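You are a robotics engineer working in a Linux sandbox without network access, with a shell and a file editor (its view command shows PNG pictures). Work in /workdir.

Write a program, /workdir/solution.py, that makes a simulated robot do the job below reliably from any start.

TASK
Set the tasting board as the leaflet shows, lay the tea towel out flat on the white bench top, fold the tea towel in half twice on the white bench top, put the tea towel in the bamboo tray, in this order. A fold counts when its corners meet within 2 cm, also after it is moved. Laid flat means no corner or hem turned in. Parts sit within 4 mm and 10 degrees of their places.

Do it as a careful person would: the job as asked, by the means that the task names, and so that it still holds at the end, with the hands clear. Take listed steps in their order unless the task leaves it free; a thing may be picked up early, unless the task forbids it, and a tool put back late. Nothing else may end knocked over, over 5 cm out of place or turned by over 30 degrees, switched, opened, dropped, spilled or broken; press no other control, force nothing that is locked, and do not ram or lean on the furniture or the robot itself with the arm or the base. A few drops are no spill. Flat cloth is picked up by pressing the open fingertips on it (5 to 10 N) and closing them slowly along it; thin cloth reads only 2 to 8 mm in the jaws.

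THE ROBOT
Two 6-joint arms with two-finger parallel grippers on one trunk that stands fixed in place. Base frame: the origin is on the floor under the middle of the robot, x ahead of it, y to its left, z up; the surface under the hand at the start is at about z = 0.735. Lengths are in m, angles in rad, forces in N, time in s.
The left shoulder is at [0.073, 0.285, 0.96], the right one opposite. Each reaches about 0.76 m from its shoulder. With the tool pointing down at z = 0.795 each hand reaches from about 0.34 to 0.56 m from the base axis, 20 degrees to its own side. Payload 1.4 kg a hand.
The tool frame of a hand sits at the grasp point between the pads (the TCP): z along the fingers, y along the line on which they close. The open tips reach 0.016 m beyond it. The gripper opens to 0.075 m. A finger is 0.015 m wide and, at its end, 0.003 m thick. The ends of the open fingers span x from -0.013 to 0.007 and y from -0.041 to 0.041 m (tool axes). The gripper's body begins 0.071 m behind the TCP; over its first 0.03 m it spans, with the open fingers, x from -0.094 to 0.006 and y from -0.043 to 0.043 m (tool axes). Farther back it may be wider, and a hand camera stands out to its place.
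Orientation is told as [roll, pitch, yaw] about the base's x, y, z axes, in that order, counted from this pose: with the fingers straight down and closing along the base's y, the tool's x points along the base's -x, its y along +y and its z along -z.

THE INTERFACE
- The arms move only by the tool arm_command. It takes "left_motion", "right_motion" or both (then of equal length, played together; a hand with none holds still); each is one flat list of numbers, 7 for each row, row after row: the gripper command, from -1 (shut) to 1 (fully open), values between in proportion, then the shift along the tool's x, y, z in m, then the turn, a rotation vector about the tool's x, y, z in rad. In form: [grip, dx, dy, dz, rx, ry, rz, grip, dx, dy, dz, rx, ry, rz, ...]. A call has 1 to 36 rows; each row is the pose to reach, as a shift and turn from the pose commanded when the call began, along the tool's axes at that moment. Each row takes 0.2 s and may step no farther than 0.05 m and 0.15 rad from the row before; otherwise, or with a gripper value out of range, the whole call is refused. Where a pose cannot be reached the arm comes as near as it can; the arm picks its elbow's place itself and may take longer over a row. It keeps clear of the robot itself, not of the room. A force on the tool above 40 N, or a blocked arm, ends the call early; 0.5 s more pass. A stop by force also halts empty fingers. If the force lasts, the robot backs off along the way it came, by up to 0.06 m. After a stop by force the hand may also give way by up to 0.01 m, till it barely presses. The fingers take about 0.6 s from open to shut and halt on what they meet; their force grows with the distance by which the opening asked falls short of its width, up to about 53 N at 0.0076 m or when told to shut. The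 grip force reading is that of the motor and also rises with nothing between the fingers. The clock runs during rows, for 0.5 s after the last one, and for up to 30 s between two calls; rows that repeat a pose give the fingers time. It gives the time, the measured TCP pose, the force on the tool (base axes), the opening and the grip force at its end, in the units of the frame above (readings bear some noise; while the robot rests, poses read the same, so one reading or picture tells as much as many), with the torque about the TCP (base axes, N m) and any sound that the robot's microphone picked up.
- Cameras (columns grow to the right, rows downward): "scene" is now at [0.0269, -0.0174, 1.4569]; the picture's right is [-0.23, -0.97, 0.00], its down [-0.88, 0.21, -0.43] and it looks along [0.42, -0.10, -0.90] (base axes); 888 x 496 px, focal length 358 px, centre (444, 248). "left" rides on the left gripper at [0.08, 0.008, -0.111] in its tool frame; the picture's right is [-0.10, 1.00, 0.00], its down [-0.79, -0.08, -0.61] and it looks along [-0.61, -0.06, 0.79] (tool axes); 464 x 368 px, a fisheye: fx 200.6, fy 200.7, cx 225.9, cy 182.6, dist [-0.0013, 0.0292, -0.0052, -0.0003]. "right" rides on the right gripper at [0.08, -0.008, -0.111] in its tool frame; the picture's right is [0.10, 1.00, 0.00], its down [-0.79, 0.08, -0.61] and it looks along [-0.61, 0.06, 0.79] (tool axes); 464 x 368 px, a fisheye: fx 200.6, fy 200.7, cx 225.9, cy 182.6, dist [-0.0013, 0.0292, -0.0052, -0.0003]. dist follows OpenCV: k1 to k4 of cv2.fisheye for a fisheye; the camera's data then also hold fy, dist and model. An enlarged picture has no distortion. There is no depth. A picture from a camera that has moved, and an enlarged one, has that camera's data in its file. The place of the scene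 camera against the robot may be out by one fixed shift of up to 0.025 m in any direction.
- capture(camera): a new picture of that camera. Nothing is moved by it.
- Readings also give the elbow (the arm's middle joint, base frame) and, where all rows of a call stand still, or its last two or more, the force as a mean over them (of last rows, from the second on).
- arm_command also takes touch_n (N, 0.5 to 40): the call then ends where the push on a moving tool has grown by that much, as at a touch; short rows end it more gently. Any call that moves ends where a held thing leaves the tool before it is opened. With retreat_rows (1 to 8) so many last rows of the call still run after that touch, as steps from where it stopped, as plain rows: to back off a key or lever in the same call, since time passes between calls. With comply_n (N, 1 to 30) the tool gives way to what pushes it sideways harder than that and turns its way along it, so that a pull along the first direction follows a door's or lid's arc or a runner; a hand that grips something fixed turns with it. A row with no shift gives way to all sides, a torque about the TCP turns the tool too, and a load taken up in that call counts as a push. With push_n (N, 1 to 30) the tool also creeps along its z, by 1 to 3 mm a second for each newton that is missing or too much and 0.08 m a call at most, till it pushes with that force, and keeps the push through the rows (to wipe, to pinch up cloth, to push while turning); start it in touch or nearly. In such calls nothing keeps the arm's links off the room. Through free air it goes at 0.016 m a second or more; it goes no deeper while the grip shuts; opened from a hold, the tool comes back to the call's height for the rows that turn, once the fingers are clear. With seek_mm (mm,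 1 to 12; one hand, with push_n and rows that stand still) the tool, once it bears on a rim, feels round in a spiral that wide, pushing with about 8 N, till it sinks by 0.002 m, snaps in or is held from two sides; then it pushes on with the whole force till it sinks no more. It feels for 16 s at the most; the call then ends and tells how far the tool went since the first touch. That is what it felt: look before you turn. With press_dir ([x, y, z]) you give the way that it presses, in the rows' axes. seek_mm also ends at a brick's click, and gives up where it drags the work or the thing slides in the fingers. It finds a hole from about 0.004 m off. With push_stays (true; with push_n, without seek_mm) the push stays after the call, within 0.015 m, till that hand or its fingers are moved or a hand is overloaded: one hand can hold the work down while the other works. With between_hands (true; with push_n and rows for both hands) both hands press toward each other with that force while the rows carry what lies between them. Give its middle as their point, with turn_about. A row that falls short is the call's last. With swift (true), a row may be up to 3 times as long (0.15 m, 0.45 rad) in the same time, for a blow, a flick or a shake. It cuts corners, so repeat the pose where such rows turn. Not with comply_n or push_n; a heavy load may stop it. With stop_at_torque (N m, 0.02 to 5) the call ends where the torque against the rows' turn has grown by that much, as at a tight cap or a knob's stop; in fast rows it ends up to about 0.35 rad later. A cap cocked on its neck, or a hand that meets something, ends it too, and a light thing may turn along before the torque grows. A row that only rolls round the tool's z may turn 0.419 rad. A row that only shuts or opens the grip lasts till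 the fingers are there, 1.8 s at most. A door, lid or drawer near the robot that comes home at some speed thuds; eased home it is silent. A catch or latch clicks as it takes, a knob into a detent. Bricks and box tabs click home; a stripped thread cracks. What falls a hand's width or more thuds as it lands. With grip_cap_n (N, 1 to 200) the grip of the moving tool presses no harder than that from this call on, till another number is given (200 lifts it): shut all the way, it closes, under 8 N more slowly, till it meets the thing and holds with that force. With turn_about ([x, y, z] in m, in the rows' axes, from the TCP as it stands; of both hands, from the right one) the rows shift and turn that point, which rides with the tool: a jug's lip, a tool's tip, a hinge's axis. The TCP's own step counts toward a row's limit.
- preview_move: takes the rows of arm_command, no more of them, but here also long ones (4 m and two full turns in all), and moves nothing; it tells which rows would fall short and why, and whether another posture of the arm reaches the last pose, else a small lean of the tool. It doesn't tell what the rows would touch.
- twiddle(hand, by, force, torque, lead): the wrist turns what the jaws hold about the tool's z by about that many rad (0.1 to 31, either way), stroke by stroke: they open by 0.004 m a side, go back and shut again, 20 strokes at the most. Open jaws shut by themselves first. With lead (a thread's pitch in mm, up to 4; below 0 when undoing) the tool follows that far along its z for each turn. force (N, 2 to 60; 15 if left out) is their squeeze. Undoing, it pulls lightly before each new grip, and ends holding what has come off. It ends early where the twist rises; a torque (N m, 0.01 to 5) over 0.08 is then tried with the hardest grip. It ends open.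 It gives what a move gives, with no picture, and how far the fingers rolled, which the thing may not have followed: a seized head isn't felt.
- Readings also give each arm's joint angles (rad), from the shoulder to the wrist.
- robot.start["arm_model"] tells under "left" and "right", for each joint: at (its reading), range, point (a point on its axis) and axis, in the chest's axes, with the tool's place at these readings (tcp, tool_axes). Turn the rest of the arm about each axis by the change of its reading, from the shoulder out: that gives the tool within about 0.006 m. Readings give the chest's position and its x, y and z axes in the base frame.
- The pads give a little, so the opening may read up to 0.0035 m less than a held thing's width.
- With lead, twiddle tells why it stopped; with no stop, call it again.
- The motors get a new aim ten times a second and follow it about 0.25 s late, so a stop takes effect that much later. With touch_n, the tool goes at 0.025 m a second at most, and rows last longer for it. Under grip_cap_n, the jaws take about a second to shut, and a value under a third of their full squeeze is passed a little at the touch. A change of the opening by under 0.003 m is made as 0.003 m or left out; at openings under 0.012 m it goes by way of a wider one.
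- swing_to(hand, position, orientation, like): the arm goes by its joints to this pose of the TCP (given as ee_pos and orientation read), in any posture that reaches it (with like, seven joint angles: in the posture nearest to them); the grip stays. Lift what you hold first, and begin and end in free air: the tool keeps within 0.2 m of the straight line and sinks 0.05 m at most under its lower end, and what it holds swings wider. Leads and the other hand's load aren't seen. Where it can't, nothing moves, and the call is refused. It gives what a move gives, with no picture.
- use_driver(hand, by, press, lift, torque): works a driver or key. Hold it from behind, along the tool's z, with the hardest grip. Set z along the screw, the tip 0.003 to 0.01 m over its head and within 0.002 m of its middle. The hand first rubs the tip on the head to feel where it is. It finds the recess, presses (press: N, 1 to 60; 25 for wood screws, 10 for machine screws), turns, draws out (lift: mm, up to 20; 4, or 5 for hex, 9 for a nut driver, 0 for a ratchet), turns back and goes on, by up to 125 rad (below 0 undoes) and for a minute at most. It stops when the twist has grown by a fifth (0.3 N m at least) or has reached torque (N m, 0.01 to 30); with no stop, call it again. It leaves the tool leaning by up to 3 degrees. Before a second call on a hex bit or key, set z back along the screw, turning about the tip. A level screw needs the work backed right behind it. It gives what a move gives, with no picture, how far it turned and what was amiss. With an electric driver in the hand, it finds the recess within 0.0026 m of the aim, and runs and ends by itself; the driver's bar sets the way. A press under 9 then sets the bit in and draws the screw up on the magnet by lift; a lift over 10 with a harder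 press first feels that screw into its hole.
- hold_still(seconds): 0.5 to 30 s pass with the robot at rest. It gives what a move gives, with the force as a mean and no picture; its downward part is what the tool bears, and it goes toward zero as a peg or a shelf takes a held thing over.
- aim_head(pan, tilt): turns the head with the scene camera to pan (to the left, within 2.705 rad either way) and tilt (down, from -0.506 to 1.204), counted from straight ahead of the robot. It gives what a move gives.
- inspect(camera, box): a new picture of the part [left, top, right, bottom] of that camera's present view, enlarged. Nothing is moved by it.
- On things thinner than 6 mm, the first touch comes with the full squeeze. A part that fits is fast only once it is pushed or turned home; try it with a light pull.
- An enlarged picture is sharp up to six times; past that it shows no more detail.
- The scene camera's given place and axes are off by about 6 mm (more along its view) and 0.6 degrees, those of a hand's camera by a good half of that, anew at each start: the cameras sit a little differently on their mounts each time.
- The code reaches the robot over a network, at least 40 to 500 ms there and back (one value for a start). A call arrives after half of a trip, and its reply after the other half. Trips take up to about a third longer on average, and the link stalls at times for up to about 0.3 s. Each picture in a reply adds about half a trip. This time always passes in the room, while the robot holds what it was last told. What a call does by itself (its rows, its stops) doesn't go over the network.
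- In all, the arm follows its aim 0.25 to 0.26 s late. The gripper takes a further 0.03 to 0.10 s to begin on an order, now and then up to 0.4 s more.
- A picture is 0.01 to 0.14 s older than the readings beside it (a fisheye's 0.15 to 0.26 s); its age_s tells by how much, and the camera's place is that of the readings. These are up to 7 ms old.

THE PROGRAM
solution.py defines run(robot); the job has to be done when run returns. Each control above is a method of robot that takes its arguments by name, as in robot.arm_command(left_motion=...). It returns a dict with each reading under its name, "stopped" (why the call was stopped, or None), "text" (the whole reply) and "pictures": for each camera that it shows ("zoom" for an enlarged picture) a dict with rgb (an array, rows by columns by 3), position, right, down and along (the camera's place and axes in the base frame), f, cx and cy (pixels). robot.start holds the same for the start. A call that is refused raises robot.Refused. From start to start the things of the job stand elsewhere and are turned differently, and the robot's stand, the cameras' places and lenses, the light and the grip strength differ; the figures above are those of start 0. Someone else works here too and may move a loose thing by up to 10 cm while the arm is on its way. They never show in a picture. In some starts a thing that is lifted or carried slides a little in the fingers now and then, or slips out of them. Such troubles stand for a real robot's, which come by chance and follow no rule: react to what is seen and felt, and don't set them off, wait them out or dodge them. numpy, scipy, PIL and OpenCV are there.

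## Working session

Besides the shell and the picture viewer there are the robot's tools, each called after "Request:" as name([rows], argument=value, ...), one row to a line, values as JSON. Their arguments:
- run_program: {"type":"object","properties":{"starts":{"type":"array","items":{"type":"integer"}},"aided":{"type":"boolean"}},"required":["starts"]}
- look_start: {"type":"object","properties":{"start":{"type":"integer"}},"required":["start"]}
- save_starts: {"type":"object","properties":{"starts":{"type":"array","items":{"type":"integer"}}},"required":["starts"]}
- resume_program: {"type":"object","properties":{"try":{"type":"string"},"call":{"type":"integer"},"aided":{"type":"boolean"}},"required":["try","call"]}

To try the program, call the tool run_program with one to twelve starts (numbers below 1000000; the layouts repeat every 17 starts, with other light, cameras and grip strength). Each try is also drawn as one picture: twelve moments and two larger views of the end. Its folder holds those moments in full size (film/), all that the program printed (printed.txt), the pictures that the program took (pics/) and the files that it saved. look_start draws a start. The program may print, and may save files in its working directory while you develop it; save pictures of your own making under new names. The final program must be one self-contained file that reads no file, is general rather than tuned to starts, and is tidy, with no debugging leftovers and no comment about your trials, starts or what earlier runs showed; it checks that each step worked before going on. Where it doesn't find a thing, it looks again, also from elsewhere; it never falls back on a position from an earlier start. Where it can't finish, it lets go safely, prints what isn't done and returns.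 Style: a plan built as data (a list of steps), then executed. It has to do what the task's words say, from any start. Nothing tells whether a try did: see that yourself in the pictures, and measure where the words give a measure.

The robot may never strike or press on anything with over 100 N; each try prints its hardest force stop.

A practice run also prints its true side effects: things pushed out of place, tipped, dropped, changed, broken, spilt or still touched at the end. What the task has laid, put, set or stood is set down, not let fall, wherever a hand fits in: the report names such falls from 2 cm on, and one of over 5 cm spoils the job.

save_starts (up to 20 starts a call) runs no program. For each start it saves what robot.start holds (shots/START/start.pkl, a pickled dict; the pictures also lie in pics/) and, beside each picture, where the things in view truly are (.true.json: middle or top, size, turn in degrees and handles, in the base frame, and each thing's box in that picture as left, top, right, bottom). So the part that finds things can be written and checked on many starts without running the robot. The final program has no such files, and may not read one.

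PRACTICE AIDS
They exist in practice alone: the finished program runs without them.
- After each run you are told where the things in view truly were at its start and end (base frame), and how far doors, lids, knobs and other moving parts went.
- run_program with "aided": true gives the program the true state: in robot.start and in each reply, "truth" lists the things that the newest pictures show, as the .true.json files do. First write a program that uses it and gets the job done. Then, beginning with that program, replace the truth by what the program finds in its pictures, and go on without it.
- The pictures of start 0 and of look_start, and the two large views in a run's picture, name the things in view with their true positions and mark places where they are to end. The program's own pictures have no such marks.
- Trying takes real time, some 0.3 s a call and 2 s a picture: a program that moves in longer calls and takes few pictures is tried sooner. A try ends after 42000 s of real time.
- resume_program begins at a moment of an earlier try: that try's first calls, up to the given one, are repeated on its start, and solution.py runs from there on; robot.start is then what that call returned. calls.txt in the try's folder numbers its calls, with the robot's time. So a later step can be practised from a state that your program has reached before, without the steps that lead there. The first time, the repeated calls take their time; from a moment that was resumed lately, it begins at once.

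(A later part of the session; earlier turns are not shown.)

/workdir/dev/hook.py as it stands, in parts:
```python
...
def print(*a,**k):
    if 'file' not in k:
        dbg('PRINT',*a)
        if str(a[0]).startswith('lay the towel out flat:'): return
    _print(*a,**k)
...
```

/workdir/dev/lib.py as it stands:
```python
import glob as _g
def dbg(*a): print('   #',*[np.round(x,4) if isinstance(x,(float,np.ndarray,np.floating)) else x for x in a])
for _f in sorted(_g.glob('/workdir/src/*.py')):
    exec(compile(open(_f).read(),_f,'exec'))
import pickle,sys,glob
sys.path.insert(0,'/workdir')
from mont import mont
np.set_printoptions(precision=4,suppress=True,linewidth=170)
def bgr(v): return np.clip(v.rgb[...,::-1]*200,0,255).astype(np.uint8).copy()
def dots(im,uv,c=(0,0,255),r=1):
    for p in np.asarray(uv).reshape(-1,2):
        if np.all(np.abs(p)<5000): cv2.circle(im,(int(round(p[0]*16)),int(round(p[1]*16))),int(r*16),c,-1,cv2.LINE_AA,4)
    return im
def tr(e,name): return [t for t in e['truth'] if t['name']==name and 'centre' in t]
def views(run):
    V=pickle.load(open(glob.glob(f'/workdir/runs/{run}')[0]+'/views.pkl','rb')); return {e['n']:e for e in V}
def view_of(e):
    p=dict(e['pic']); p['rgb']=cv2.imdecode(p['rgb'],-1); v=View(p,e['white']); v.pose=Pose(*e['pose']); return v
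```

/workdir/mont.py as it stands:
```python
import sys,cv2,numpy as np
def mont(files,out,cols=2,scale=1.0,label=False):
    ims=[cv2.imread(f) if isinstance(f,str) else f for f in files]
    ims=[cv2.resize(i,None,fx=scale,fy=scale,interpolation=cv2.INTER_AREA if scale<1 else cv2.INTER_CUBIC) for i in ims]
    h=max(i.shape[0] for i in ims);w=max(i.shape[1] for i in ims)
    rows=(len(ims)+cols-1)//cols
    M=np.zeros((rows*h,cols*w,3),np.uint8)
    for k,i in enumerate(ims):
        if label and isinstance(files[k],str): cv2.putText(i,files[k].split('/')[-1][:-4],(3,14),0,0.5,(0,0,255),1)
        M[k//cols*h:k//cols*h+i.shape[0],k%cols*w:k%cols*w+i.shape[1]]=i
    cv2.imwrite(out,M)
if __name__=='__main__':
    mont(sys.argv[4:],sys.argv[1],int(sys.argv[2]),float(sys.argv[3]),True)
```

```bash
cd /workdir/dev; python3 rr.py $(cd ../runs; ls -d 037_start{204,206,207,208,210,211,213,216,220}) 2>&1 | cut -c1-110
```

```text
== 037_start204
  329 lay_  0.32->0.63  l:c3@  3 ln0.8 r:c2@ 19 ln0.0 adj w 3.1 2.2 ap 185
  371 lay_  0.63->0.54  l:c0@ 15 ln0.0 r:c1@ 66 ln0.0 adj w 2.0 3.1 ap 202
  410 lay_  0.54->0.43  l:c3@ 17 ln0.8 r:c2@ 28 ln0.7 adj w 1.7 6.2 ap 222 the left hand's way is out of 
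  467 lay_  0.43->0.47  l:c0@ 18 ln0.6 r:c1@ 35 ln0.1 adj w 2.0 2.2 ap 284
  512 lay_  0.47->0.41  l:c0@ 25 ln0.2 r:c1@ 20 ln0.7 adj w 3.9 2.5 ap 171
  551 lay_  0.41->0.4  l:c0@ 24 ln0.1 r:c2@ 51 ln0.0 dia w 3.1 4.2 ap 266
  593 lay_  0.4->0.36  l:c0@ 12 ln0.4 r:c2@ 36 ln0.5 dia w 2.5 4.2 ap 244
  645 lay_  0.36->0.4  l:c0@ 16 ln0.4 r:c2@ 74 ln0.5 dia w 2.2 6.4 ap 231
  684 lay_  0.4->0.51  l:c0@ 16 ln0.4 r:c1@ 22 ln0.0 adj w 4.2 2.5 ap 188
  723 lay_  0.51->0.5  l:c0@ 20 ln0.0 r:c1@  7 ln0.0 adj w 3.1 2.5 ap 194
  762 lay_  0.5->0.29  l:c0@ 28 ln0.1 r:c3@ 44 ln0.0 adj w 3.9 4.5 ap 217 the right hand's way is out of
  809 lay_  0.29->0.37  l:c0@ 26 ln0.0 r:c3@ 23 ln0.0 adj w 3.1 7.0 ap 220
  852 lay_  0.37->0.88  l:c0@ 20 ln0.0 r:c1@ 16 ln0.6 adj w 2.8 2.5 ap 218
  892 turnH 0.88->0.75  l:c3@ 22 ln0.1 r:c2@ 26 ln0.1 adj w 2.2 2.0 ap 281
  927 lay_  0.75->0.73  l:c3@ 34 ln0.6 r:c2@ 41 ln0.0 adj w 3.4 3.1 ap 238
  966 lay_  0.73->0.94  l:c0@ 17 ln0.0 r:c1@ 11 ln0.0 adj w 2.5 2.5 ap 222
 1005 lay_  0.94->0.94  l:c3@ 20 ln0.5 r:c2@  5 ln0.5 adj w 2.5 0.0 the fingers don't hold the tow
 1049 lay_  0.94->0.95  l:c3@ 21 ln0.5 r:c0@ 16 ln0.5 adj w 2.5 2.2 ap 215
 1089 turnH 0.95->0.95  l:c3@ 24 ln0.0 r:c0@ 29 ln0.2 adj w 2.2 0.0 the fingers don't hold the tow
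 1124 turnH 0.95->0.93  l:c3@ 21 ln0.2 r:c0@ 29 ln0.0 adj w 2.5 0.0 the fingers don't hold the tow
 1159 turnH 0.93->0.93  l:c3@ 19 ln0.0 r:c0@ 40 ln0.2 adj w 2.5 0.0 the fingers don't hold the tow
 1194 turnH 0.93->0.92  l:c3@ 15 ln0.2 r:c0@ 36 ln0.0 adj w 2.5 0.0 the fingers don't hold the tow
 1229 turnH 0.92->None  l:c3@ 34 ln0.2 r:c0@ 41 ln0.3 adj w 3.1 0.0 the fingers don't hold the tow
== 037_start206
  301 lay_  0.31->0.49  l:c0@ 30 ln0.8 r:c2@ 22 ln0.4 dia w 4.0 2.6 ap 234
  343 lay_  0.49->0.7  l:c1@ 14 ln0.0 r:c2@ 33 ln0.5 adj w 2.6 4.0 ap 212 stopped in row 2 (right hand):
  389 lay_  0.7->0.48  l:c0@ 16 ln0.8 r:c3@ 49 ln0.8 adj w 2.0 2.6 ap 148
  428 lay_  0.48->0.69  l:c0@ 30 ln0.4 r:c1@ 12 ln0.8 adj w 2.0 2.6 ap 159
  479 lay_  0.69->0.75  l:c0@ 77 ln0.0 r:c2@ 15 ln0.4 dia w 4.3 2.3 ap 226
  518 lay_  0.75->0.58  l:c0@ 54 ln0.6 r:c2@ 14 ln0.4 dia w 2.6 2.0 ap 270
  558 lay_  0.58->0.67  l:c1@ 23 ln0.8 r:c2@ 24 ln0.4 adj w 2.3 2.3 ap 166
  603 lay_  0.67->0.64  l:c1@ 17 ln0.0 r:c2@ 25 ln0.0 adj w 3.3 2.6 ap 169
  643 lay_  0.64->0.77  l:c2@ 14 ln0.6 r:c3@ 15 ln0.4 adj w 2.3 2.6 ap 193
  683 lay_  0.77->0.79  l:c2@ 12 ln0.0 r:c3@ 10 ln0.0 adj w 3.0 2.6 ap 197
  722 lay_  0.79->0.86  l:c2@ 14 ln0.0 r:c3@ 13 ln0.0 adj w 3.0 2.6 ap 208
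  761 turnH 0.86->0.76  l:c2@ 46 ln0.0 r:c3@ 22 ln0.4 adj w 2.3 2.3 ap 242
  799 lay_H 0.76->0.75  l:c1@ 20 ln0.4 r:c0@ 27 ln0.2 adj w 0.0 2.3 the fingers don't hold the tow
  834 lay_  0.75->0.75  l:c2@ 52 ln0.5 r:c3@ 35 ln0.5 adj w 2.3 3.0 ap 227
  873 lay_  0.75->0.75  l:c2@ 31 ln0.5 r:c3@ 51 ln0.4 adj w 3.3 3.0 ap 227
  912 lay_  0.75->0.87  l:c1@ 11 ln0.1 r:c0@ 18 ln0.0 adj w 2.3 2.0 ap 187
  951 turnH 0.87->0.73  l:c1@ 27 ln0.4 r:c0@ 56 ln0.1 adj w 2.0 4.3 ap 247
  986 lay_H 0.73->0.96  l:c2@ 22 ln0.0 r:c3@ 28 ln0.0 adj w 2.3 2.3 ap 289
 1026 turnH 0.96->0.95  l:c2@ 31 ln0.2 r:c3@ 26 ln0.0 adj w 0.0 2.3 the fingers don't hold the tow
 1061 turnH 0.95->0.95  l:c2@ 40 ln0.5 r:c3@ 25 ln0.6 adj w 0.0 1.7 the fingers don't hold the tow
 1096 turnH 0.95->0.93  l:c2@ 38 ln0.0 r:c3@ 35 ln0.5 adj w 0.0 2.0 the fingers don't hold the tow
 1131 turnH 0.93->0.94  l:c2@ 40 ln0.0 r:c3@ 27 ln0.4 adj w 0.0 2.3 the fingers don't hold the tow
 1166 turnH 0.94->0.94  l:c2@ 39 ln0.6 r:c3@ 20 ln0.6 adj w 0.0 2.6 the fingers don't hold the tow
 1210 turnH 0.94->None  l:c2@ 40 ln0.1 r:c3@ 24 ln0.1 adj w 0.0 2.3 the fingers don't hold the tow
== 037_start207
  313 lay_  0.35->0.5  l:c1@ 47 ln0.3 r:c2@ 30 ln0.8 adj w 8.1 3.5 ap 225
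  354 lay_  0.5->0.45  l:c0@ 38 ln0.0 r:c2@ 17 ln0.0 dia w 3.8 3.2 ap 281
  398 lay_  0.45->0.46  l:c1@ 24 ln0.6 r:c2@ 14 ln0.0 adj w 3.2 8.1 ap 196 the left hand's way is out of 
  446 lay_  0.46->0.44  l:c1@ 21 ln0.7 r:c2@ 19 ln0.5 adj w 3.5 3.8 ap 185
  494 lay_  0.44->0.45  l:c0@ 21 ln0.0 r:c2@ 23 ln0.5 dia w 2.6 3.2 ap 291
  533 lay_  0.45->0.47  l:c0@ 22 ln0.0 r:c3@ 15 ln0.7 adj w 2.6 3.5 ap 200
  572 lay_  0.47->0.47  l:c0@ 23 ln0.4 r:c3@ 26 ln0.6 adj w 2.9 3.8 ap 230
  612 lay_  0.47->0.47  l:c0@ 25 ln0.2 r:c1@ 10 ln0.8 adj w 3.2 3.8 ap 166
  651 lay_  0.47->0.31  l:c0@ 28 ln0.8 r:c1@ 14 ln0.7 adj w 3.8 3.8 ap 175 the right hand's way is out of
  710 lay_  0.31->0.33  l:c0@ 60 ln0.0 r:c2@ 18 ln0.5 dia w 6.7 0.0 the fingers don't hold the tow
  748 lay_  0.33->0.34  l:c0@ 71 ln0.7 r:c2@ 14 ln0.0 dia w 2.0 0.0 the fingers don't hold the tow
  783 lay_  0.34->0.33  l:c0@ 98 ln0.8 r:c2@ 16 ln0.0 dia w 2.3 0.0 the fingers don't hold the tow
  818 lay_  0.33->0.36  l:c0@ 33 ln0.1 r:c2@ 14 ln0.0 dia w 2.0 0.0 the fingers don't hold the tow
  856 lay_  0.36->0.55  l:c0@ 47 ln0.0 r:c3@ 27 ln0.0 adj w 4.1 4.3 ap 189
  898 lay_  0.55->0.54  l:c1@ 16 ln0.8 r:c2@ 15 ln0.0 adj w 2.6 0.6 the fingers don't hold the tow
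  936 lay_  0.54->None  l:c1@ 17 ln0.6 r:c2@ 16 ln0.2 adj w 3.2 0.0 the fingers don't hold the tow
== 037_start208
  420 lay_  0.31->0.53  l:c0@ 32 ln0.7 r:c2@  6 ln0.1 dia w 3.1 2.0 ap 268
  463 lay_  0.53->0.98  l:c1@ 11 ln0.1 r:c2@ 16 ln0.1 adj w 2.6 1.9 ap 232
== 037_start210
  315 lay_H 0.31->0.32  l:c0@710 ln0.0 r:c1@ 34 ln0.0 adj
  332 lay_H 0.32->0.32  l:c3@544 ln0.0 r:c1@ 48 ln0.0 dia
  349 lay_  0.32->0.36  l:c3@ 19 ln0.0 r:c0@ 14 ln0.8 adj w 9.0 4.2 ap 214
  395 lay_  0.36->0.41  l:c2@ 16 ln0.5 r:c0@ 37 ln0.0 dia w 2.1 6.1 ap 235
  438 lay_  0.41->0.38  l:c3@ 15 ln0.8 r:c0@ 54 ln0.4 adj w 2.3 3.2 ap 171 the left hand's way is out of 
  478 lay_  0.38->0.43  l:c2@ 48 ln0.1 r:c0@ 29 ln0.0 dia w 2.1 2.7 ap 279
  527 lay_  0.43->0.44  l:c3@ 76 ln0.4 r:c0@ 30 ln0.5 adj w 2.1 4.8 ap 229
  566 lay_  0.44->0.55  l:c2@ 30 ln0.1 r:c1@ 16 ln0.0 adj w 2.9 2.3 ap 176
  605 lay_  0.55->0.52  l:c3@ 77 ln0.0 r:c1@ 15 ln0.0 dia w 4.2 2.3 ap 207
  647 lay_  0.52->0.52  l:c3@ 73 ln0.0 r:c1@ 13 ln0.0 dia w 0.0 2.3 the fingers don't hold the tow
  682 lay_  0.52->0.52  l:c3@ 63 ln0.4 r:c0@ 37 ln0.2 adj w 4.0 2.1 ap 208
  741 lay_  0.52->0.45  l:c3@ 94 ln0.4 r:c0@ 60 ln0.5 adj w 1.9 4.2 ap 178
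  789 lay_  0.45->0.37  l:c3@ 36 ln0.6 r:c0@ 55 ln0.5 adj w 3.4 3.4 ap 211
  831 lay_  0.37->0.21  l:c3@ 42 ln0.7 r:c0@ 75 ln0.7 adj w 8.6 4.2 ap 159 the right hand's way is out of
  874 lay_  0.21->0.23  l:c2@ 28 ln0.1 r:c1@ 38 ln0.8 adj w 3.2 8.8 ap 168
  915 lay_  0.23->0.31  l:c0@ 78 ln0.0 r:c1@ 49 ln0.7 adj w 2.3 8.4 ap 175
  955 lay_H 0.31->0.29  l:c2@614 ln0.0 r:c0@ 20 ln0.5 dia
  972 lay_  0.29->0.38  l:c3@ 36 ln0.6 r:c1@ 21 ln0.1 dia w 4.0 3.4 ap 169
 1012 lay_  0.38->0.42  l:c2@ 18 ln0.0 r:c1@ 21 ln0.4 adj w 2.1 3.2 ap 200
 1060 lay_  0.42->0.93  l:c2@ 14 ln0.0 r:c1@ 14 ln0.0 adj w 2.1 2.1 ap 216
 1099 turnH 0.93->0.8  l:c2@ 30 ln0.1 r:c1@ 23 ln0.2 adj w 2.1 2.1 ap 268
 1134 lay_H 0.8->0.95  l:c3@ 19 ln0.2 r:c0@ 29 ln0.3 adj w 2.9 2.1 ap 262
 1173 turnH 0.95->0.8  l:c3@ 26 ln0.1 r:c0@ 30 ln0.3 adj w 2.3 2.1 ap 273
 1208 lay_H 0.8->0.95  l:c2@ 22 ln0.1 r:c1@ 28 ln0.1 adj w 2.1 1.7 ap 281
 1247 lay_  0.95->0.69  l:c2@ 66 ln0.0 r:c1@ 71 ln0.0 adj w 2.3 2.1 ap 244
 1286 lay_  0.69->0.85  l:c3@ 32 ln0.6 r:c0@ 34 ln0.3 adj w 2.1 2.1 ap 202
 1328 lay_  0.85->0.65  l:c3@ 19 ln0.2 r:c0@ 33 ln0.6 adj w 2.9 2.1 ap 217
 1367 lay_  0.65->0.66  l:c3@ 89 ln0.1 r:c1@ 13 ln0.0 dia w 2.1 1.9 ap 213
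 1406 lay_  0.66->0.67  l:c2@ 13 ln0.4 r:c0@ 19 ln0.0 dia w 2.7 1.9 ap 238
 1445 lay_  0.67->0.66  l:c3@ 59 ln0.5 r:c0@ 24 ln0.1 adj w 2.1 2.1 ap 245
 1493 lay_  0.66->0.67  l:c1@ 46 ln0.1 r:c0@ 14 ln0.0 adj w 2.7 2.1 ap 243
 1532 lay_  0.67->0.76  l:c3@ 55 ln0.6 r:c0@ 15 ln0.0 adj w 2.3 2.3 ap 222
== 037_start211
  330 lay_  0.33->0.55  l:c0@ 31 ln0.0 r:c2@ 12 ln0.8 dia w 4.6 2.2 ap 246
  372 lay_  0.55->0.63  l:c0@ 24 ln0.4 r:c1@ 13 ln0.8 adj w 5.4 2.6 ap 156 stopped in row 4 (left hand):  the 
  419 lay_  0.63->0.9  l:c3@ 20 ln0.4 r:c2@ 15 ln0.6 adj w 2.5 1.9 ap 228
  458 turnH 0.9->0.85  l:c0@ 23 ln0.2 r:c1@ 16 ln0.4 adj w 2.3 2.8 ap 242
  493 lay_H 0.85->0.98  l:c3@ 25 ln0.1 r:c2@ 20 ln0.1 adj w 2.3 2.2 ap 284
  532 turnH 0.98->0.82  l:c3@ 12 ln0.0 r:c2@ 21 ln0.1 adj w 2.4 2.3 ap 287
  567 lay_H 0.82->0.84  l:c0@ 25 ln0.2 r:c1@ 10 ln0.3 adj w 2.3 0.0 the fingers don't hold the tow
  605 lay_  0.84->0.82  l:c3@ 20 ln0.5 r:c2@ 32 ln0.2 adj w 2.3 3.6 ap 242
  644 lay_  0.82->0.95  l:c0@ 16 ln0.0 r:c1@ 33 ln0.0 adj w 1.9 2.5 ap 240
  683 turnH 0.95->0.74  l:c0@ 41 ln0.0 r:c1@ 33 ln0.0 adj w 2.2 2.4 ap 278
  718 lay_H 0.74->0.92  l:c3@ 27 ln0.0 r:c2@ 19 ln0.0 adj w 2.4 2.2 ap 287
  757 turnH 0.92->0.73  l:c3@ 22 ln0.0 r:c2@ 37 ln0.1 adj w 2.3 2.0 ap 288
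  792 lay_H 0.73->0.97  l:c0@ 23 ln0.0 r:c1@ 14 ln0.1 adj w 2.3 2.0 ap 253
  831 turnH 0.97->0.84  l:c0@ 26 ln0.2 r:c1@  7 ln0.2 adj w 2.2 1.9 ap 254
  866 lay_H 0.84->0.94  l:c3@ 25 ln0.0 r:c2@ 20 ln0.3 adj w 2.5 2.3 ap 284
  905 turnH 0.94->0.73  l:c3@ 15 ln0.0 r:c2@ 39 ln0.1 adj w 2.5 2.2 ap 287
  940 lay_H 0.73->0.77  l:c0@ 21 ln0.3 r:c1@ 14 ln0.3 adj w 2.2 2.4 ap 250
  979 lay_  0.77->0.94  l:c3@ 12 ln0.4 r:c2@ 16 ln0.5 adj w 2.6 2.2 ap 221
 1018 turnH 0.94->0.84  l:c0@ 38 ln0.1 r:c1@ 17 ln0.5 adj w 2.2 2.2 ap 229
 1053 lay_H 0.84->0.78  l:c3@ 29 ln0.5 r:c2@ 22 ln0.0 adj w 2.4 2.6 ap 280
 1092 lay_  0.78->0.62  l:c3@ 18 ln0.0 r:c2@  9 ln0.0 adj w 2.3 4.1 ap 272
 1132 lay_  0.62->0.62  l:c0@ 21 ln0.0 r:c1@ 15 ln0.7 adj w 0.0 3.2 the fingers don't hold the tow
 1167 lay_  0.62->0.64  l:c3@ 63 ln0.0 r:c2@  9 ln0.0 adj w 3.5 3.4 ap 224
 1206 lay_  0.64->0.83  l:c0@ 21 ln0.2 r:c1@ 17 ln0.7 adj w 2.3 2.2 ap 217
 1245 lay_  0.83->0.95  l:c3@ 15 ln0.0 r:c2@  8 ln0.0 adj w 2.4 2.3 ap 229
 1284 turnH 0.95->0.83  l:c3@ 25 ln0.2 r:c2@ 12 ln0.0 adj w 2.3 2.4 ap 277
 1319 lay_H 0.83->0.91  l:c0@ 31 ln0.1 r:c1@ 17 ln0.4 adj w 2.6 2.2 ap 250
 1358 turnH 0.91->0.73  l:c0@ 41 ln0.1 r:c1@ 21 ln0.1 adj w 2.2 2.3 ap 276
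 1393 lay_H 0.73->0.92  l:c3@ 38 ln0.1 r:c2@ 16 ln0.3 adj w 2.0 2.3 ap 266
 1432 turnH 0.92->0.73  l:c3@ 20 ln0.1 r:c2@ 10 ln0.0 adj w 2.2 2.3 ap 287
 1467 lay_H 0.73->0.88  l:c0@ 25 ln0.0 r:c1@ 13 ln0.0 adj w 2.3 2.3 ap 270
 1506 turnH 0.88->0.66  l:c0@ 25 ln0.1 r:c1@ 43 ln0.1 adj w 3.2 2.3 ap 283
 1541 lay_  0.66->0.95  l:c3@ 16 ln0.0 r:c2@ 10 ln0.0 adj w 2.5 2.0 ap 245
 1580 turnH 0.95->0.8  l:c3@ 37 ln0.3 r:c2@ 28 ln0.2 adj w 2.0 2.2 ap 260
 1615 lay_H 0.8->0.96  l:c0@ 26 ln0.0 r:c1@ 13 ln0.5 adj w 2.2 2.2 ap 270
 1654 turnH 0.96->0.78  l:c0@ 33 ln0.1 r:c1@ 21 ln0.2 adj w 1.8 2.2 ap 267
 1689 lay_H 0.78->0.92  l:c3@ 26 ln0.0 r:c2@ 18 ln0.0 adj w 2.4 2.4 ap 290
 1728 turnH 0.92->0.68  l:c3@ 22 ln0.0 r:c2@ 18 ln0.1 adj w 2.3 4.8 ap 288
 1763 lay_H 0.68->0.96  l:c0@ 29 ln0.1 r:c1@ 19 ln0.1 adj w 2.3 2.4 ap 278
== 037_start213
  310 lay_  0.31->0.47  l:c0@ 25 ln0.0 r:c2@  5 ln0.4 dia w 3.2 2.2 ap 273
  353 lay_  0.47->0.47  l:c1@ 16 ln0.3 r:c2@ 14 ln0.0 adj w 2.4 0.0 the fingers don't hold the tow
  388 lay_  0.47->0.63  l:c0@ 24 ln0.4 r:c2@ 15 ln0.2 dia w 3.2 2.2 ap 326
  429 lay_  0.63->0.61  l:c1@ 34 ln0.5 r:c2@ 13 ln0.1 adj w 2.4 0.0 the fingers don't hold the tow
  464 lay_  0.61->0.96  l:c1@ 32 ln0.5 r:c2@ 18 ln0.4 adj w 2.2 2.2 ap 194
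  503 turnH 0.96->0.84  l:c1@ 10 ln0.0 r:c2@ 31 ln0.0 adj w 2.6 2.2 ap 283
  539 lay_H 0.84->0.82  l:c0@ 36 ln0.1 r:c3@ 29 ln0.1 adj w 0.0 1.9 the fingers don't hold the tow
  574 turnH 0.82->0.82  l:c0@ 36 ln0.0 r:c3@ 28 ln0.4 adj w 0.0 2.2 the fingers don't hold the tow
  609 turnH 0.82->0.81  l:c0@ 36 ln0.2 r:c3@ 23 ln0.0 adj w 2.1 3.0 ap 284
  644 lay_H 0.81->0.98  l:c1@  3 ln0.0 r:c2@ 25 ln0.4 adj w 2.4 2.1 ap 275
  683 turnH 0.98->0.84  l:c1@  2 ln0.0 r:c2@ 30 ln0.2 adj w 2.4 2.2 ap 279
  718 lay_H 0.84->0.84  l:c0@ 35 ln0.4 r:c3@ 31 ln0.6 adj w 0.0 2.4 the fingers don't hold the tow
  753 turnH 0.84->0.84  l:c0@ 36 ln0.6 r:c3@ 24 ln0.0 adj w 2.1 2.2 ap 287
  788 lay_H 0.84->0.98  l:c1@ 31 ln0.6 r:c2@ 29 ln0.0 adj w 2.1 2.2 ap 290
  827 turnH 0.98->0.84  l:c1@ 18 ln0.0 r:c2@ 30 ln0.1 adj w 2.6 2.4 ap 287
  862 lay_H 0.84->0.99  l:c0@ 29 ln0.6 r:c3@ 31 ln0.0 adj w 2.1 2.2 ap 292
  901 turnH 0.99->0.86  l:c0@ 34 ln0.0 r:c3@ 33 ln0.1 adj w 2.2 2.2 ap 287
  936 lay_H 0.86->0.95  l:c1@ 36 ln0.0 r:c2@ 37 ln0.4 adj w 2.2 2.1 ap 268
  975 turnH 0.95->0.74  l:c1@ 17 ln0.2 r:c2@ 56 ln0.3 adj w 2.6 2.1 ap 256
 1010 lay_H 0.74->0.75  l:c0@ 32 ln0.0 r:c3@ 32 ln0.1 adj w 0.0 2.2 the fingers don't hold the tow
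 1045 lay_  0.75->0.74  l:c0@ 22 ln0.0 r:c3@ 27 ln0.0 adj w 0.0 2.4 the fingers don't hold the tow
 1080 lay_  0.74->0.73  l:c1@ 34 ln0.4 r:c2@ 50 ln0.4 adj w 4.0 2.6 ap 240
 1119 lay_  0.73->None  l:c0@ 23 ln0.0 r:c3@ 19 ln0.0 adj w 0.0 2.4 the fingers don't hold the tow
== 037_start216
  347 lay_  0.28->0.42  l:c0@ 18 ln0.7 r:c2@ 33 ln0.0 dia w 4.3 3.4 ap 220
  393 lay_  0.42->0.5  l:c0@ 20 ln0.2 r:c1@ 21 ln0.8 adj w 3.8 2.2 ap 143 the left hand's way is out of 
  433 lay_  0.5->0.97  l:c3@ 24 ln0.4 r:c2@  9 ln0.8 adj w 2.4 2.0 ap 234
  474 turnH 0.97->0.84  l:c0@ 30 ln0.0 r:c1@ 22 ln0.0 adj w 2.2 2.7 ap 270
  512 lay_H 0.84->0.94  l:c3@ 29 ln0.1 r:c2@ 20 ln0.1 adj w 2.2 2.0 ap 281
  551 turnH 0.94->0.73  l:c3@ 46 ln0.1 r:c2@ 14 ln0.1 adj w 2.2 2.2 ap 284
  586 lay_H 0.73->0.93  l:c0@ 34 ln0.0 r:c1@ 18 ln0.5 adj w 2.2 2.2 ap 274
  637 lay_  0.93->0.98  l:c3@ 24 ln0.5 r:c2@  4 ln0.4 adj w 2.4 2.2 ap 229
  676 turnH 0.98->0.85  l:c0@ 29 ln0.0 r:c1@  6 ln0.3 adj w 2.2 4.3 ap 271
  714 lay_H 0.85->0.94  l:c3@ 30 ln0.0 r:c2@ 21 ln0.0 adj w 2.2 2.2 ap 288
  753 turnH 0.94->0.9  l:c3@ 22 ln0.6 r:c2@ 20 ln0.0 adj w 0.0 2.2 the fingers don't hold the tow
  809 turnH 0.9->0.86  l:c3@ 32 ln0.0 r:c2@ 11 ln0.3 adj w 0.0 2.4 the fingers don't hold the tow
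  850 turnH 0.86->0.84  l:c3@ 36 ln0.4 r:c2@  2 ln0.0 adj w 0.0 4.1 the fingers don't hold the tow
  888 lay_  0.84->0.95  l:c0@ 20 ln0.4 r:c1@  4 ln0.5 adj w 2.2 2.7 ap 227
  933 turnH 0.95->0.77  l:c3@ 29 ln0.0 r:c2@ 32 ln0.0 adj w 2.8 2.2 ap 278
  968 lay_  0.77->0.74  l:c0@ 21 ln0.0 r:c1@ 14 ln0.0 adj w 0.0 2.9 the fingers don't hold the tow
 1003 lay_  0.74->0.78  l:c3@ 17 ln0.4 r:c2@ 31 ln0.5 adj w 9.2 2.9 ap 228
 1042 lay_  0.78->0.76  l:c0@ 24 ln0.0 r:c1@ 12 ln0.0 adj w 0.0 2.8 the fingers don't hold the tow
 1077 lay_  0.76->0.71  l:c3@ 57 ln0.5 r:c2@ 28 ln0.5 adj w 3.2 3.2 ap 209
 1116 lay_  0.71->0.83  l:c0@ 24 ln0.0 r:c1@ 11 ln0.0 adj w 2.2 2.9 ap 202
 1155 lay_  0.83->0.96  l:c3@ 27 ln0.5 r:c2@ 12 ln0.4 adj w 2.1 2.0 ap 230
 1194 turnH 0.96->0.85  l:c0@ 33 ln0.0 r:c1@  9 ln0.0 adj w 3.5 8.7 ap 282
 1230 lay_H 0.85->0.85  l:c3@ 33 ln0.1 r:c2@ 18 ln0.1 adj w 0.0 2.2 the fingers don't hold the tow
 1265 turnH 0.85->None  l:c3@ 30 ln0.4 r:c2@ 20 ln0.4 adj w 0.0 2.4 the fingers don't hold the tow
== 037_start220
  257 lay_  0.34->0.56  l:c0@ 24 ln0.0 r:c2@ 14 ln0.2 dia w 6.6 2.0 ap 276
  306 lay_  0.56->0.88  l:c1@ 47 ln0.0 r:c2@ 26 ln0.0 adj w 2.3 1.7 ap 221
  345 turnH 0.88->0.84  l:c1@  5 ln0.1 r:c2@ 29 ln0.0 adj w 2.0 2.3 ap 259
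  380 lay_H 0.84->0.88  l:c0@ 32 ln0.1 r:c3@ 34 ln0.1 adj w 2.3 2.3 ap 284
  419 turnH 0.88->0.67  l:c0@ 16 ln0.1 r:c3@ 55 ln0.1 adj w 2.6 2.0 ap 282
  454 lay_H 0.67->0.98  l:c1@  5 ln0.3 r:c2@ 33 ln0.3 adj w 2.0 2.3 ap 255
  493 turnH 0.98->0.86  l:c1@ 15 ln0.1 r:c2@ 36 ln0.3 adj w 7.9 2.3 ap 283
  535 lay_H 0.86->0.95  l:c0@ 27 ln0.0 r:c3@ 32 ln0.1 adj w 5.3 2.0 ap 285
  574 turnH 0.95->0.71  l:c0@ 61 ln0.0 r:c3@ 49 ln0.1 adj w 2.3 2.3 ap 294
  609 lay_H 0.71->0.98  l:c1@ 19 ln0.0 r:c2@ 33 ln0.5 adj w 2.3 2.3 ap 273
  648 turnH 0.98->0.85  l:c1@ 12 ln0.1 r:c2@ 36 ln0.3 adj w 2.0 2.6 ap 270
  683 lay_H 0.85->0.96  l:c0@ 30 ln0.0 r:c3@ 34 ln0.1 adj w 2.3 2.3 ap 283
  722 turnH 0.96->0.8  l:c0@  9 ln0.1 r:c3@ 40 ln0.1 adj w 7.3 4.3 ap 280
  757 lay_H 0.8->0.92  l:c1@ 15 ln0.0 r:c2@ 33 ln0.0 adj w 2.0 2.3 ap 276
  796 turnH 0.92->0.7  l:c1@ 27 ln0.0 r:c2@ 40 ln0.1 adj w 2.3 2.6 ap 287
  831 lay_H 0.7->0.89  l:c0@ 29 ln0.3 r:c3@ 31 ln0.5 adj w 2.3 2.3 ap 282
  870 turnH 0.89->0.74  l:c0@ 37 ln0.0 r:c3@ 51 ln0.1 adj w 2.6 2.3 ap 291
  905 lay_H 0.74->0.92  l:c1@ 12 ln0.0 r:c2@ 35 ln0.5 adj w 2.3 4.0 ap 272
  944 turnH 0.92->0.71  l:c1@ 28 ln0.0 r:c2@ 58 ln0.1 adj w 2.3 2.0 ap 287
  979 lay_H 0.71->0.9  l:c0@ 29 ln0.0 r:c3@ 31 ln0.1 adj w 2.3 2.3 ap 288 the towel doesn't come out fla
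 1024 turnH 0.9->0.64  l:c0@ 37 ln0.0 r:c3@ 52 ln0.1 adj w 2.3 2.3 ap 288
 1059 lay_H 0.64->0.9  l:c1@ 12 ln0.0 r:c2@ 34 ln0.0 adj w 2.0 2.3 ap 281
 1098 turnH 0.9->0.7  l:c1@ 39 ln0.0 r:c2@ 36 ln0.1 adj w 2.3 2.0 ap 281
 1133 lay_H 0.7->0.85  l:c0@ 32 ln0.0 r:c3@ 30 ln0.0 adj w 2.0 2.3 ap 288
 1172 turnH 0.85->0.62  l:c0@ 15 ln0.1 r:c3@ 66 ln0.1 adj w 8.9 2.0 ap 288
 1207 lay_  0.62->0.67  l:c0@ 59 ln0.6 r:c3@ 68 ln0.2 adj w 2.6 2.6 ap 238
 1246 lay_  0.67->0.7  l:c0@ 39 ln0.5 r:c3@ 61 ln0.1 adj w 3.6 2.3 ap 253
 1285 lay_  0.7->0.93  l:c1@ 35 ln0.0 r:c2@ 23 ln0.0 adj w 2.3 2.3 ap 221
 1324 turnH 0.93->0.93  l:c1@ 10 ln0.0 r:c2@ 43 ln0.0 adj w 2.3 0.0 the fingers don't hold the tow
 1359 turnH 0.93->0.74  l:c1@ 45 ln0.0 r:c2@ 64 ln0.0 adj w 2.3 2.0 ap 264
 1394 lay_H 0.74->0.92  l:c0@ 28 ln0.2 r:c3@ 34 ln0.0 adj w 2.3 5.0 ap 280
 1433 turnH 0.92->0.73  l:c0@ 56 ln0.0 r:c3@ 41 ln0.1 adj w 2.3 2.3 ap 287
 1468 lay_H 0.73->0.97  l:c1@ 33 ln0.0 r:c2@ 32 ln0.5 adj w 2.3 2.0 ap 286
 1507 turnH 0.97->0.84  l:c1@ 21 ln0.0 r:c2@ 36 ln0.5 adj w 2.0 2.0 ap 282
 1542 lay_H 0.84->0.93  l:c0@ 29 ln0.0 r:c3@ 28 ln0.1 adj w 2.3 2.3 ap 288
 1581 turnH 0.93->0.72  l:c0@ 56 ln0.0 r:c3@ 40 ln0.0 adj w 2.3 2.3 ap 290
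 1616 lay_H 0.72->0.93  l:c1@ 26 ln0.1 r:c2@ 34 ln0.0 adj w 2.3 2.3 ap 285
 1655 turnH 0.93->0.9  l:c1@ 46 ln0.0 r:c2@ 48 ln0.0 adj w 2.3 0.0 the fingers don't hold the tow
 1690 turnH 0.9->0.7  l:c1@ 50 ln0.2 r:c2@ 57 ln0.4 adj w 2.3 2.3 ap 276
```

```bash
cd /workdir/dev; cat t30.py | head -40; python3 - <<'E'
import pickle,glob
from lib import *
V=views('037_start208*')
e=list(V.values())[-1] if isinstance(V,dict) else V[-1]
print([t for t in e['truth'] if t['name']=='tea towel'])
E
```

```text
from t16 import *
import os,time
def picture(v,c,sq,G,label,C=None,size=300):
    im,px=draw(c,None,label,size,v) if 0 else (None,None)
    im=np.clip(c.chart.draw(v,v.rgb)[...,::-1]*280,0,255).astype(np.uint8); k=size/im.shape[0]
    im=np.ascontiguousarray(cv2.resize(im,(size,size),interpolation=cv2.INTER_AREA).transpose(1,0,2)[::-1,::-1]); px=lambda p:(size-1-c.chart.cells(p)*k)[...,::-1]
    if sq is not None: cv2.polylines(im,[px(sq).round().astype(np.int32)],True,(0,0,255),1)
    for g in G:
        u=px(g.point-0.035*g.way).astype(int); cv2.putText(im,f'{g.size*1e3:.0f}',(int(u[0])-7,int(u[1])+5),0,.45,(0,0,255) if g.size>0.009 else (80,0,0),1)
    if C is not None:
        for u in px(np.array(C)[:,:2]).astype(int): cv2.circle(im,(int(u[0]),int(u[1])),2,(0,200,255),-1)
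    cv2.putText(im,label,(size//4,size//2),0,.45,(0,0,0),1); return im
if __name__=='__main__':
  ims=[]
  for d in sorted(glob.glob('/workdir/runs/018_*')):
    R=[r for r in rounds.parse(d) if 'after' in r and 'laid' in r and r['after']['open']>=0.8]
    if not R: continue
    V=views(os.path.basename(d))
    for r in R[::2]:
        v=view_of(V[r['after']['n']]); c=cloth_of(v); t=time.time(); sq=c.square(0.0); G=c.gaps(sq)
        ims.append(picture(v,c,sq,G,f"{d[-3:]} {r['after']['n']} {r['after']['open']} {c.area/TOWEL_SIDE**2:.2f}",r['after']['C']))
  print(time.time()-t,len(ims)); V=views('032*'); v=view_of(V[88]); c=cloth_of(v); sq=c.square(0.0,0.0)
  mont([picture(v,c,sq,c.gaps(sq),'032')]+ims[:19],'../pics/a.png',5,1)
[{'name': 'tea towel', 'centre': [0.414, 0.33, 0.743], 'corners': [[0.494, 0.266, 0.755], [0.485, 0.411, 0.746], [0.34, 0.403, 0.75], [0.347, 0.255, 0.743]], 'top_z': 0.756, 'own_corners': [[0.347, 0.259, 0.749], [0.355, 0.254, 0.743], [0.347, 0.255, 0.743], [0.343, 0.263, 0.741]], 'lies_open': 0.27}]
```

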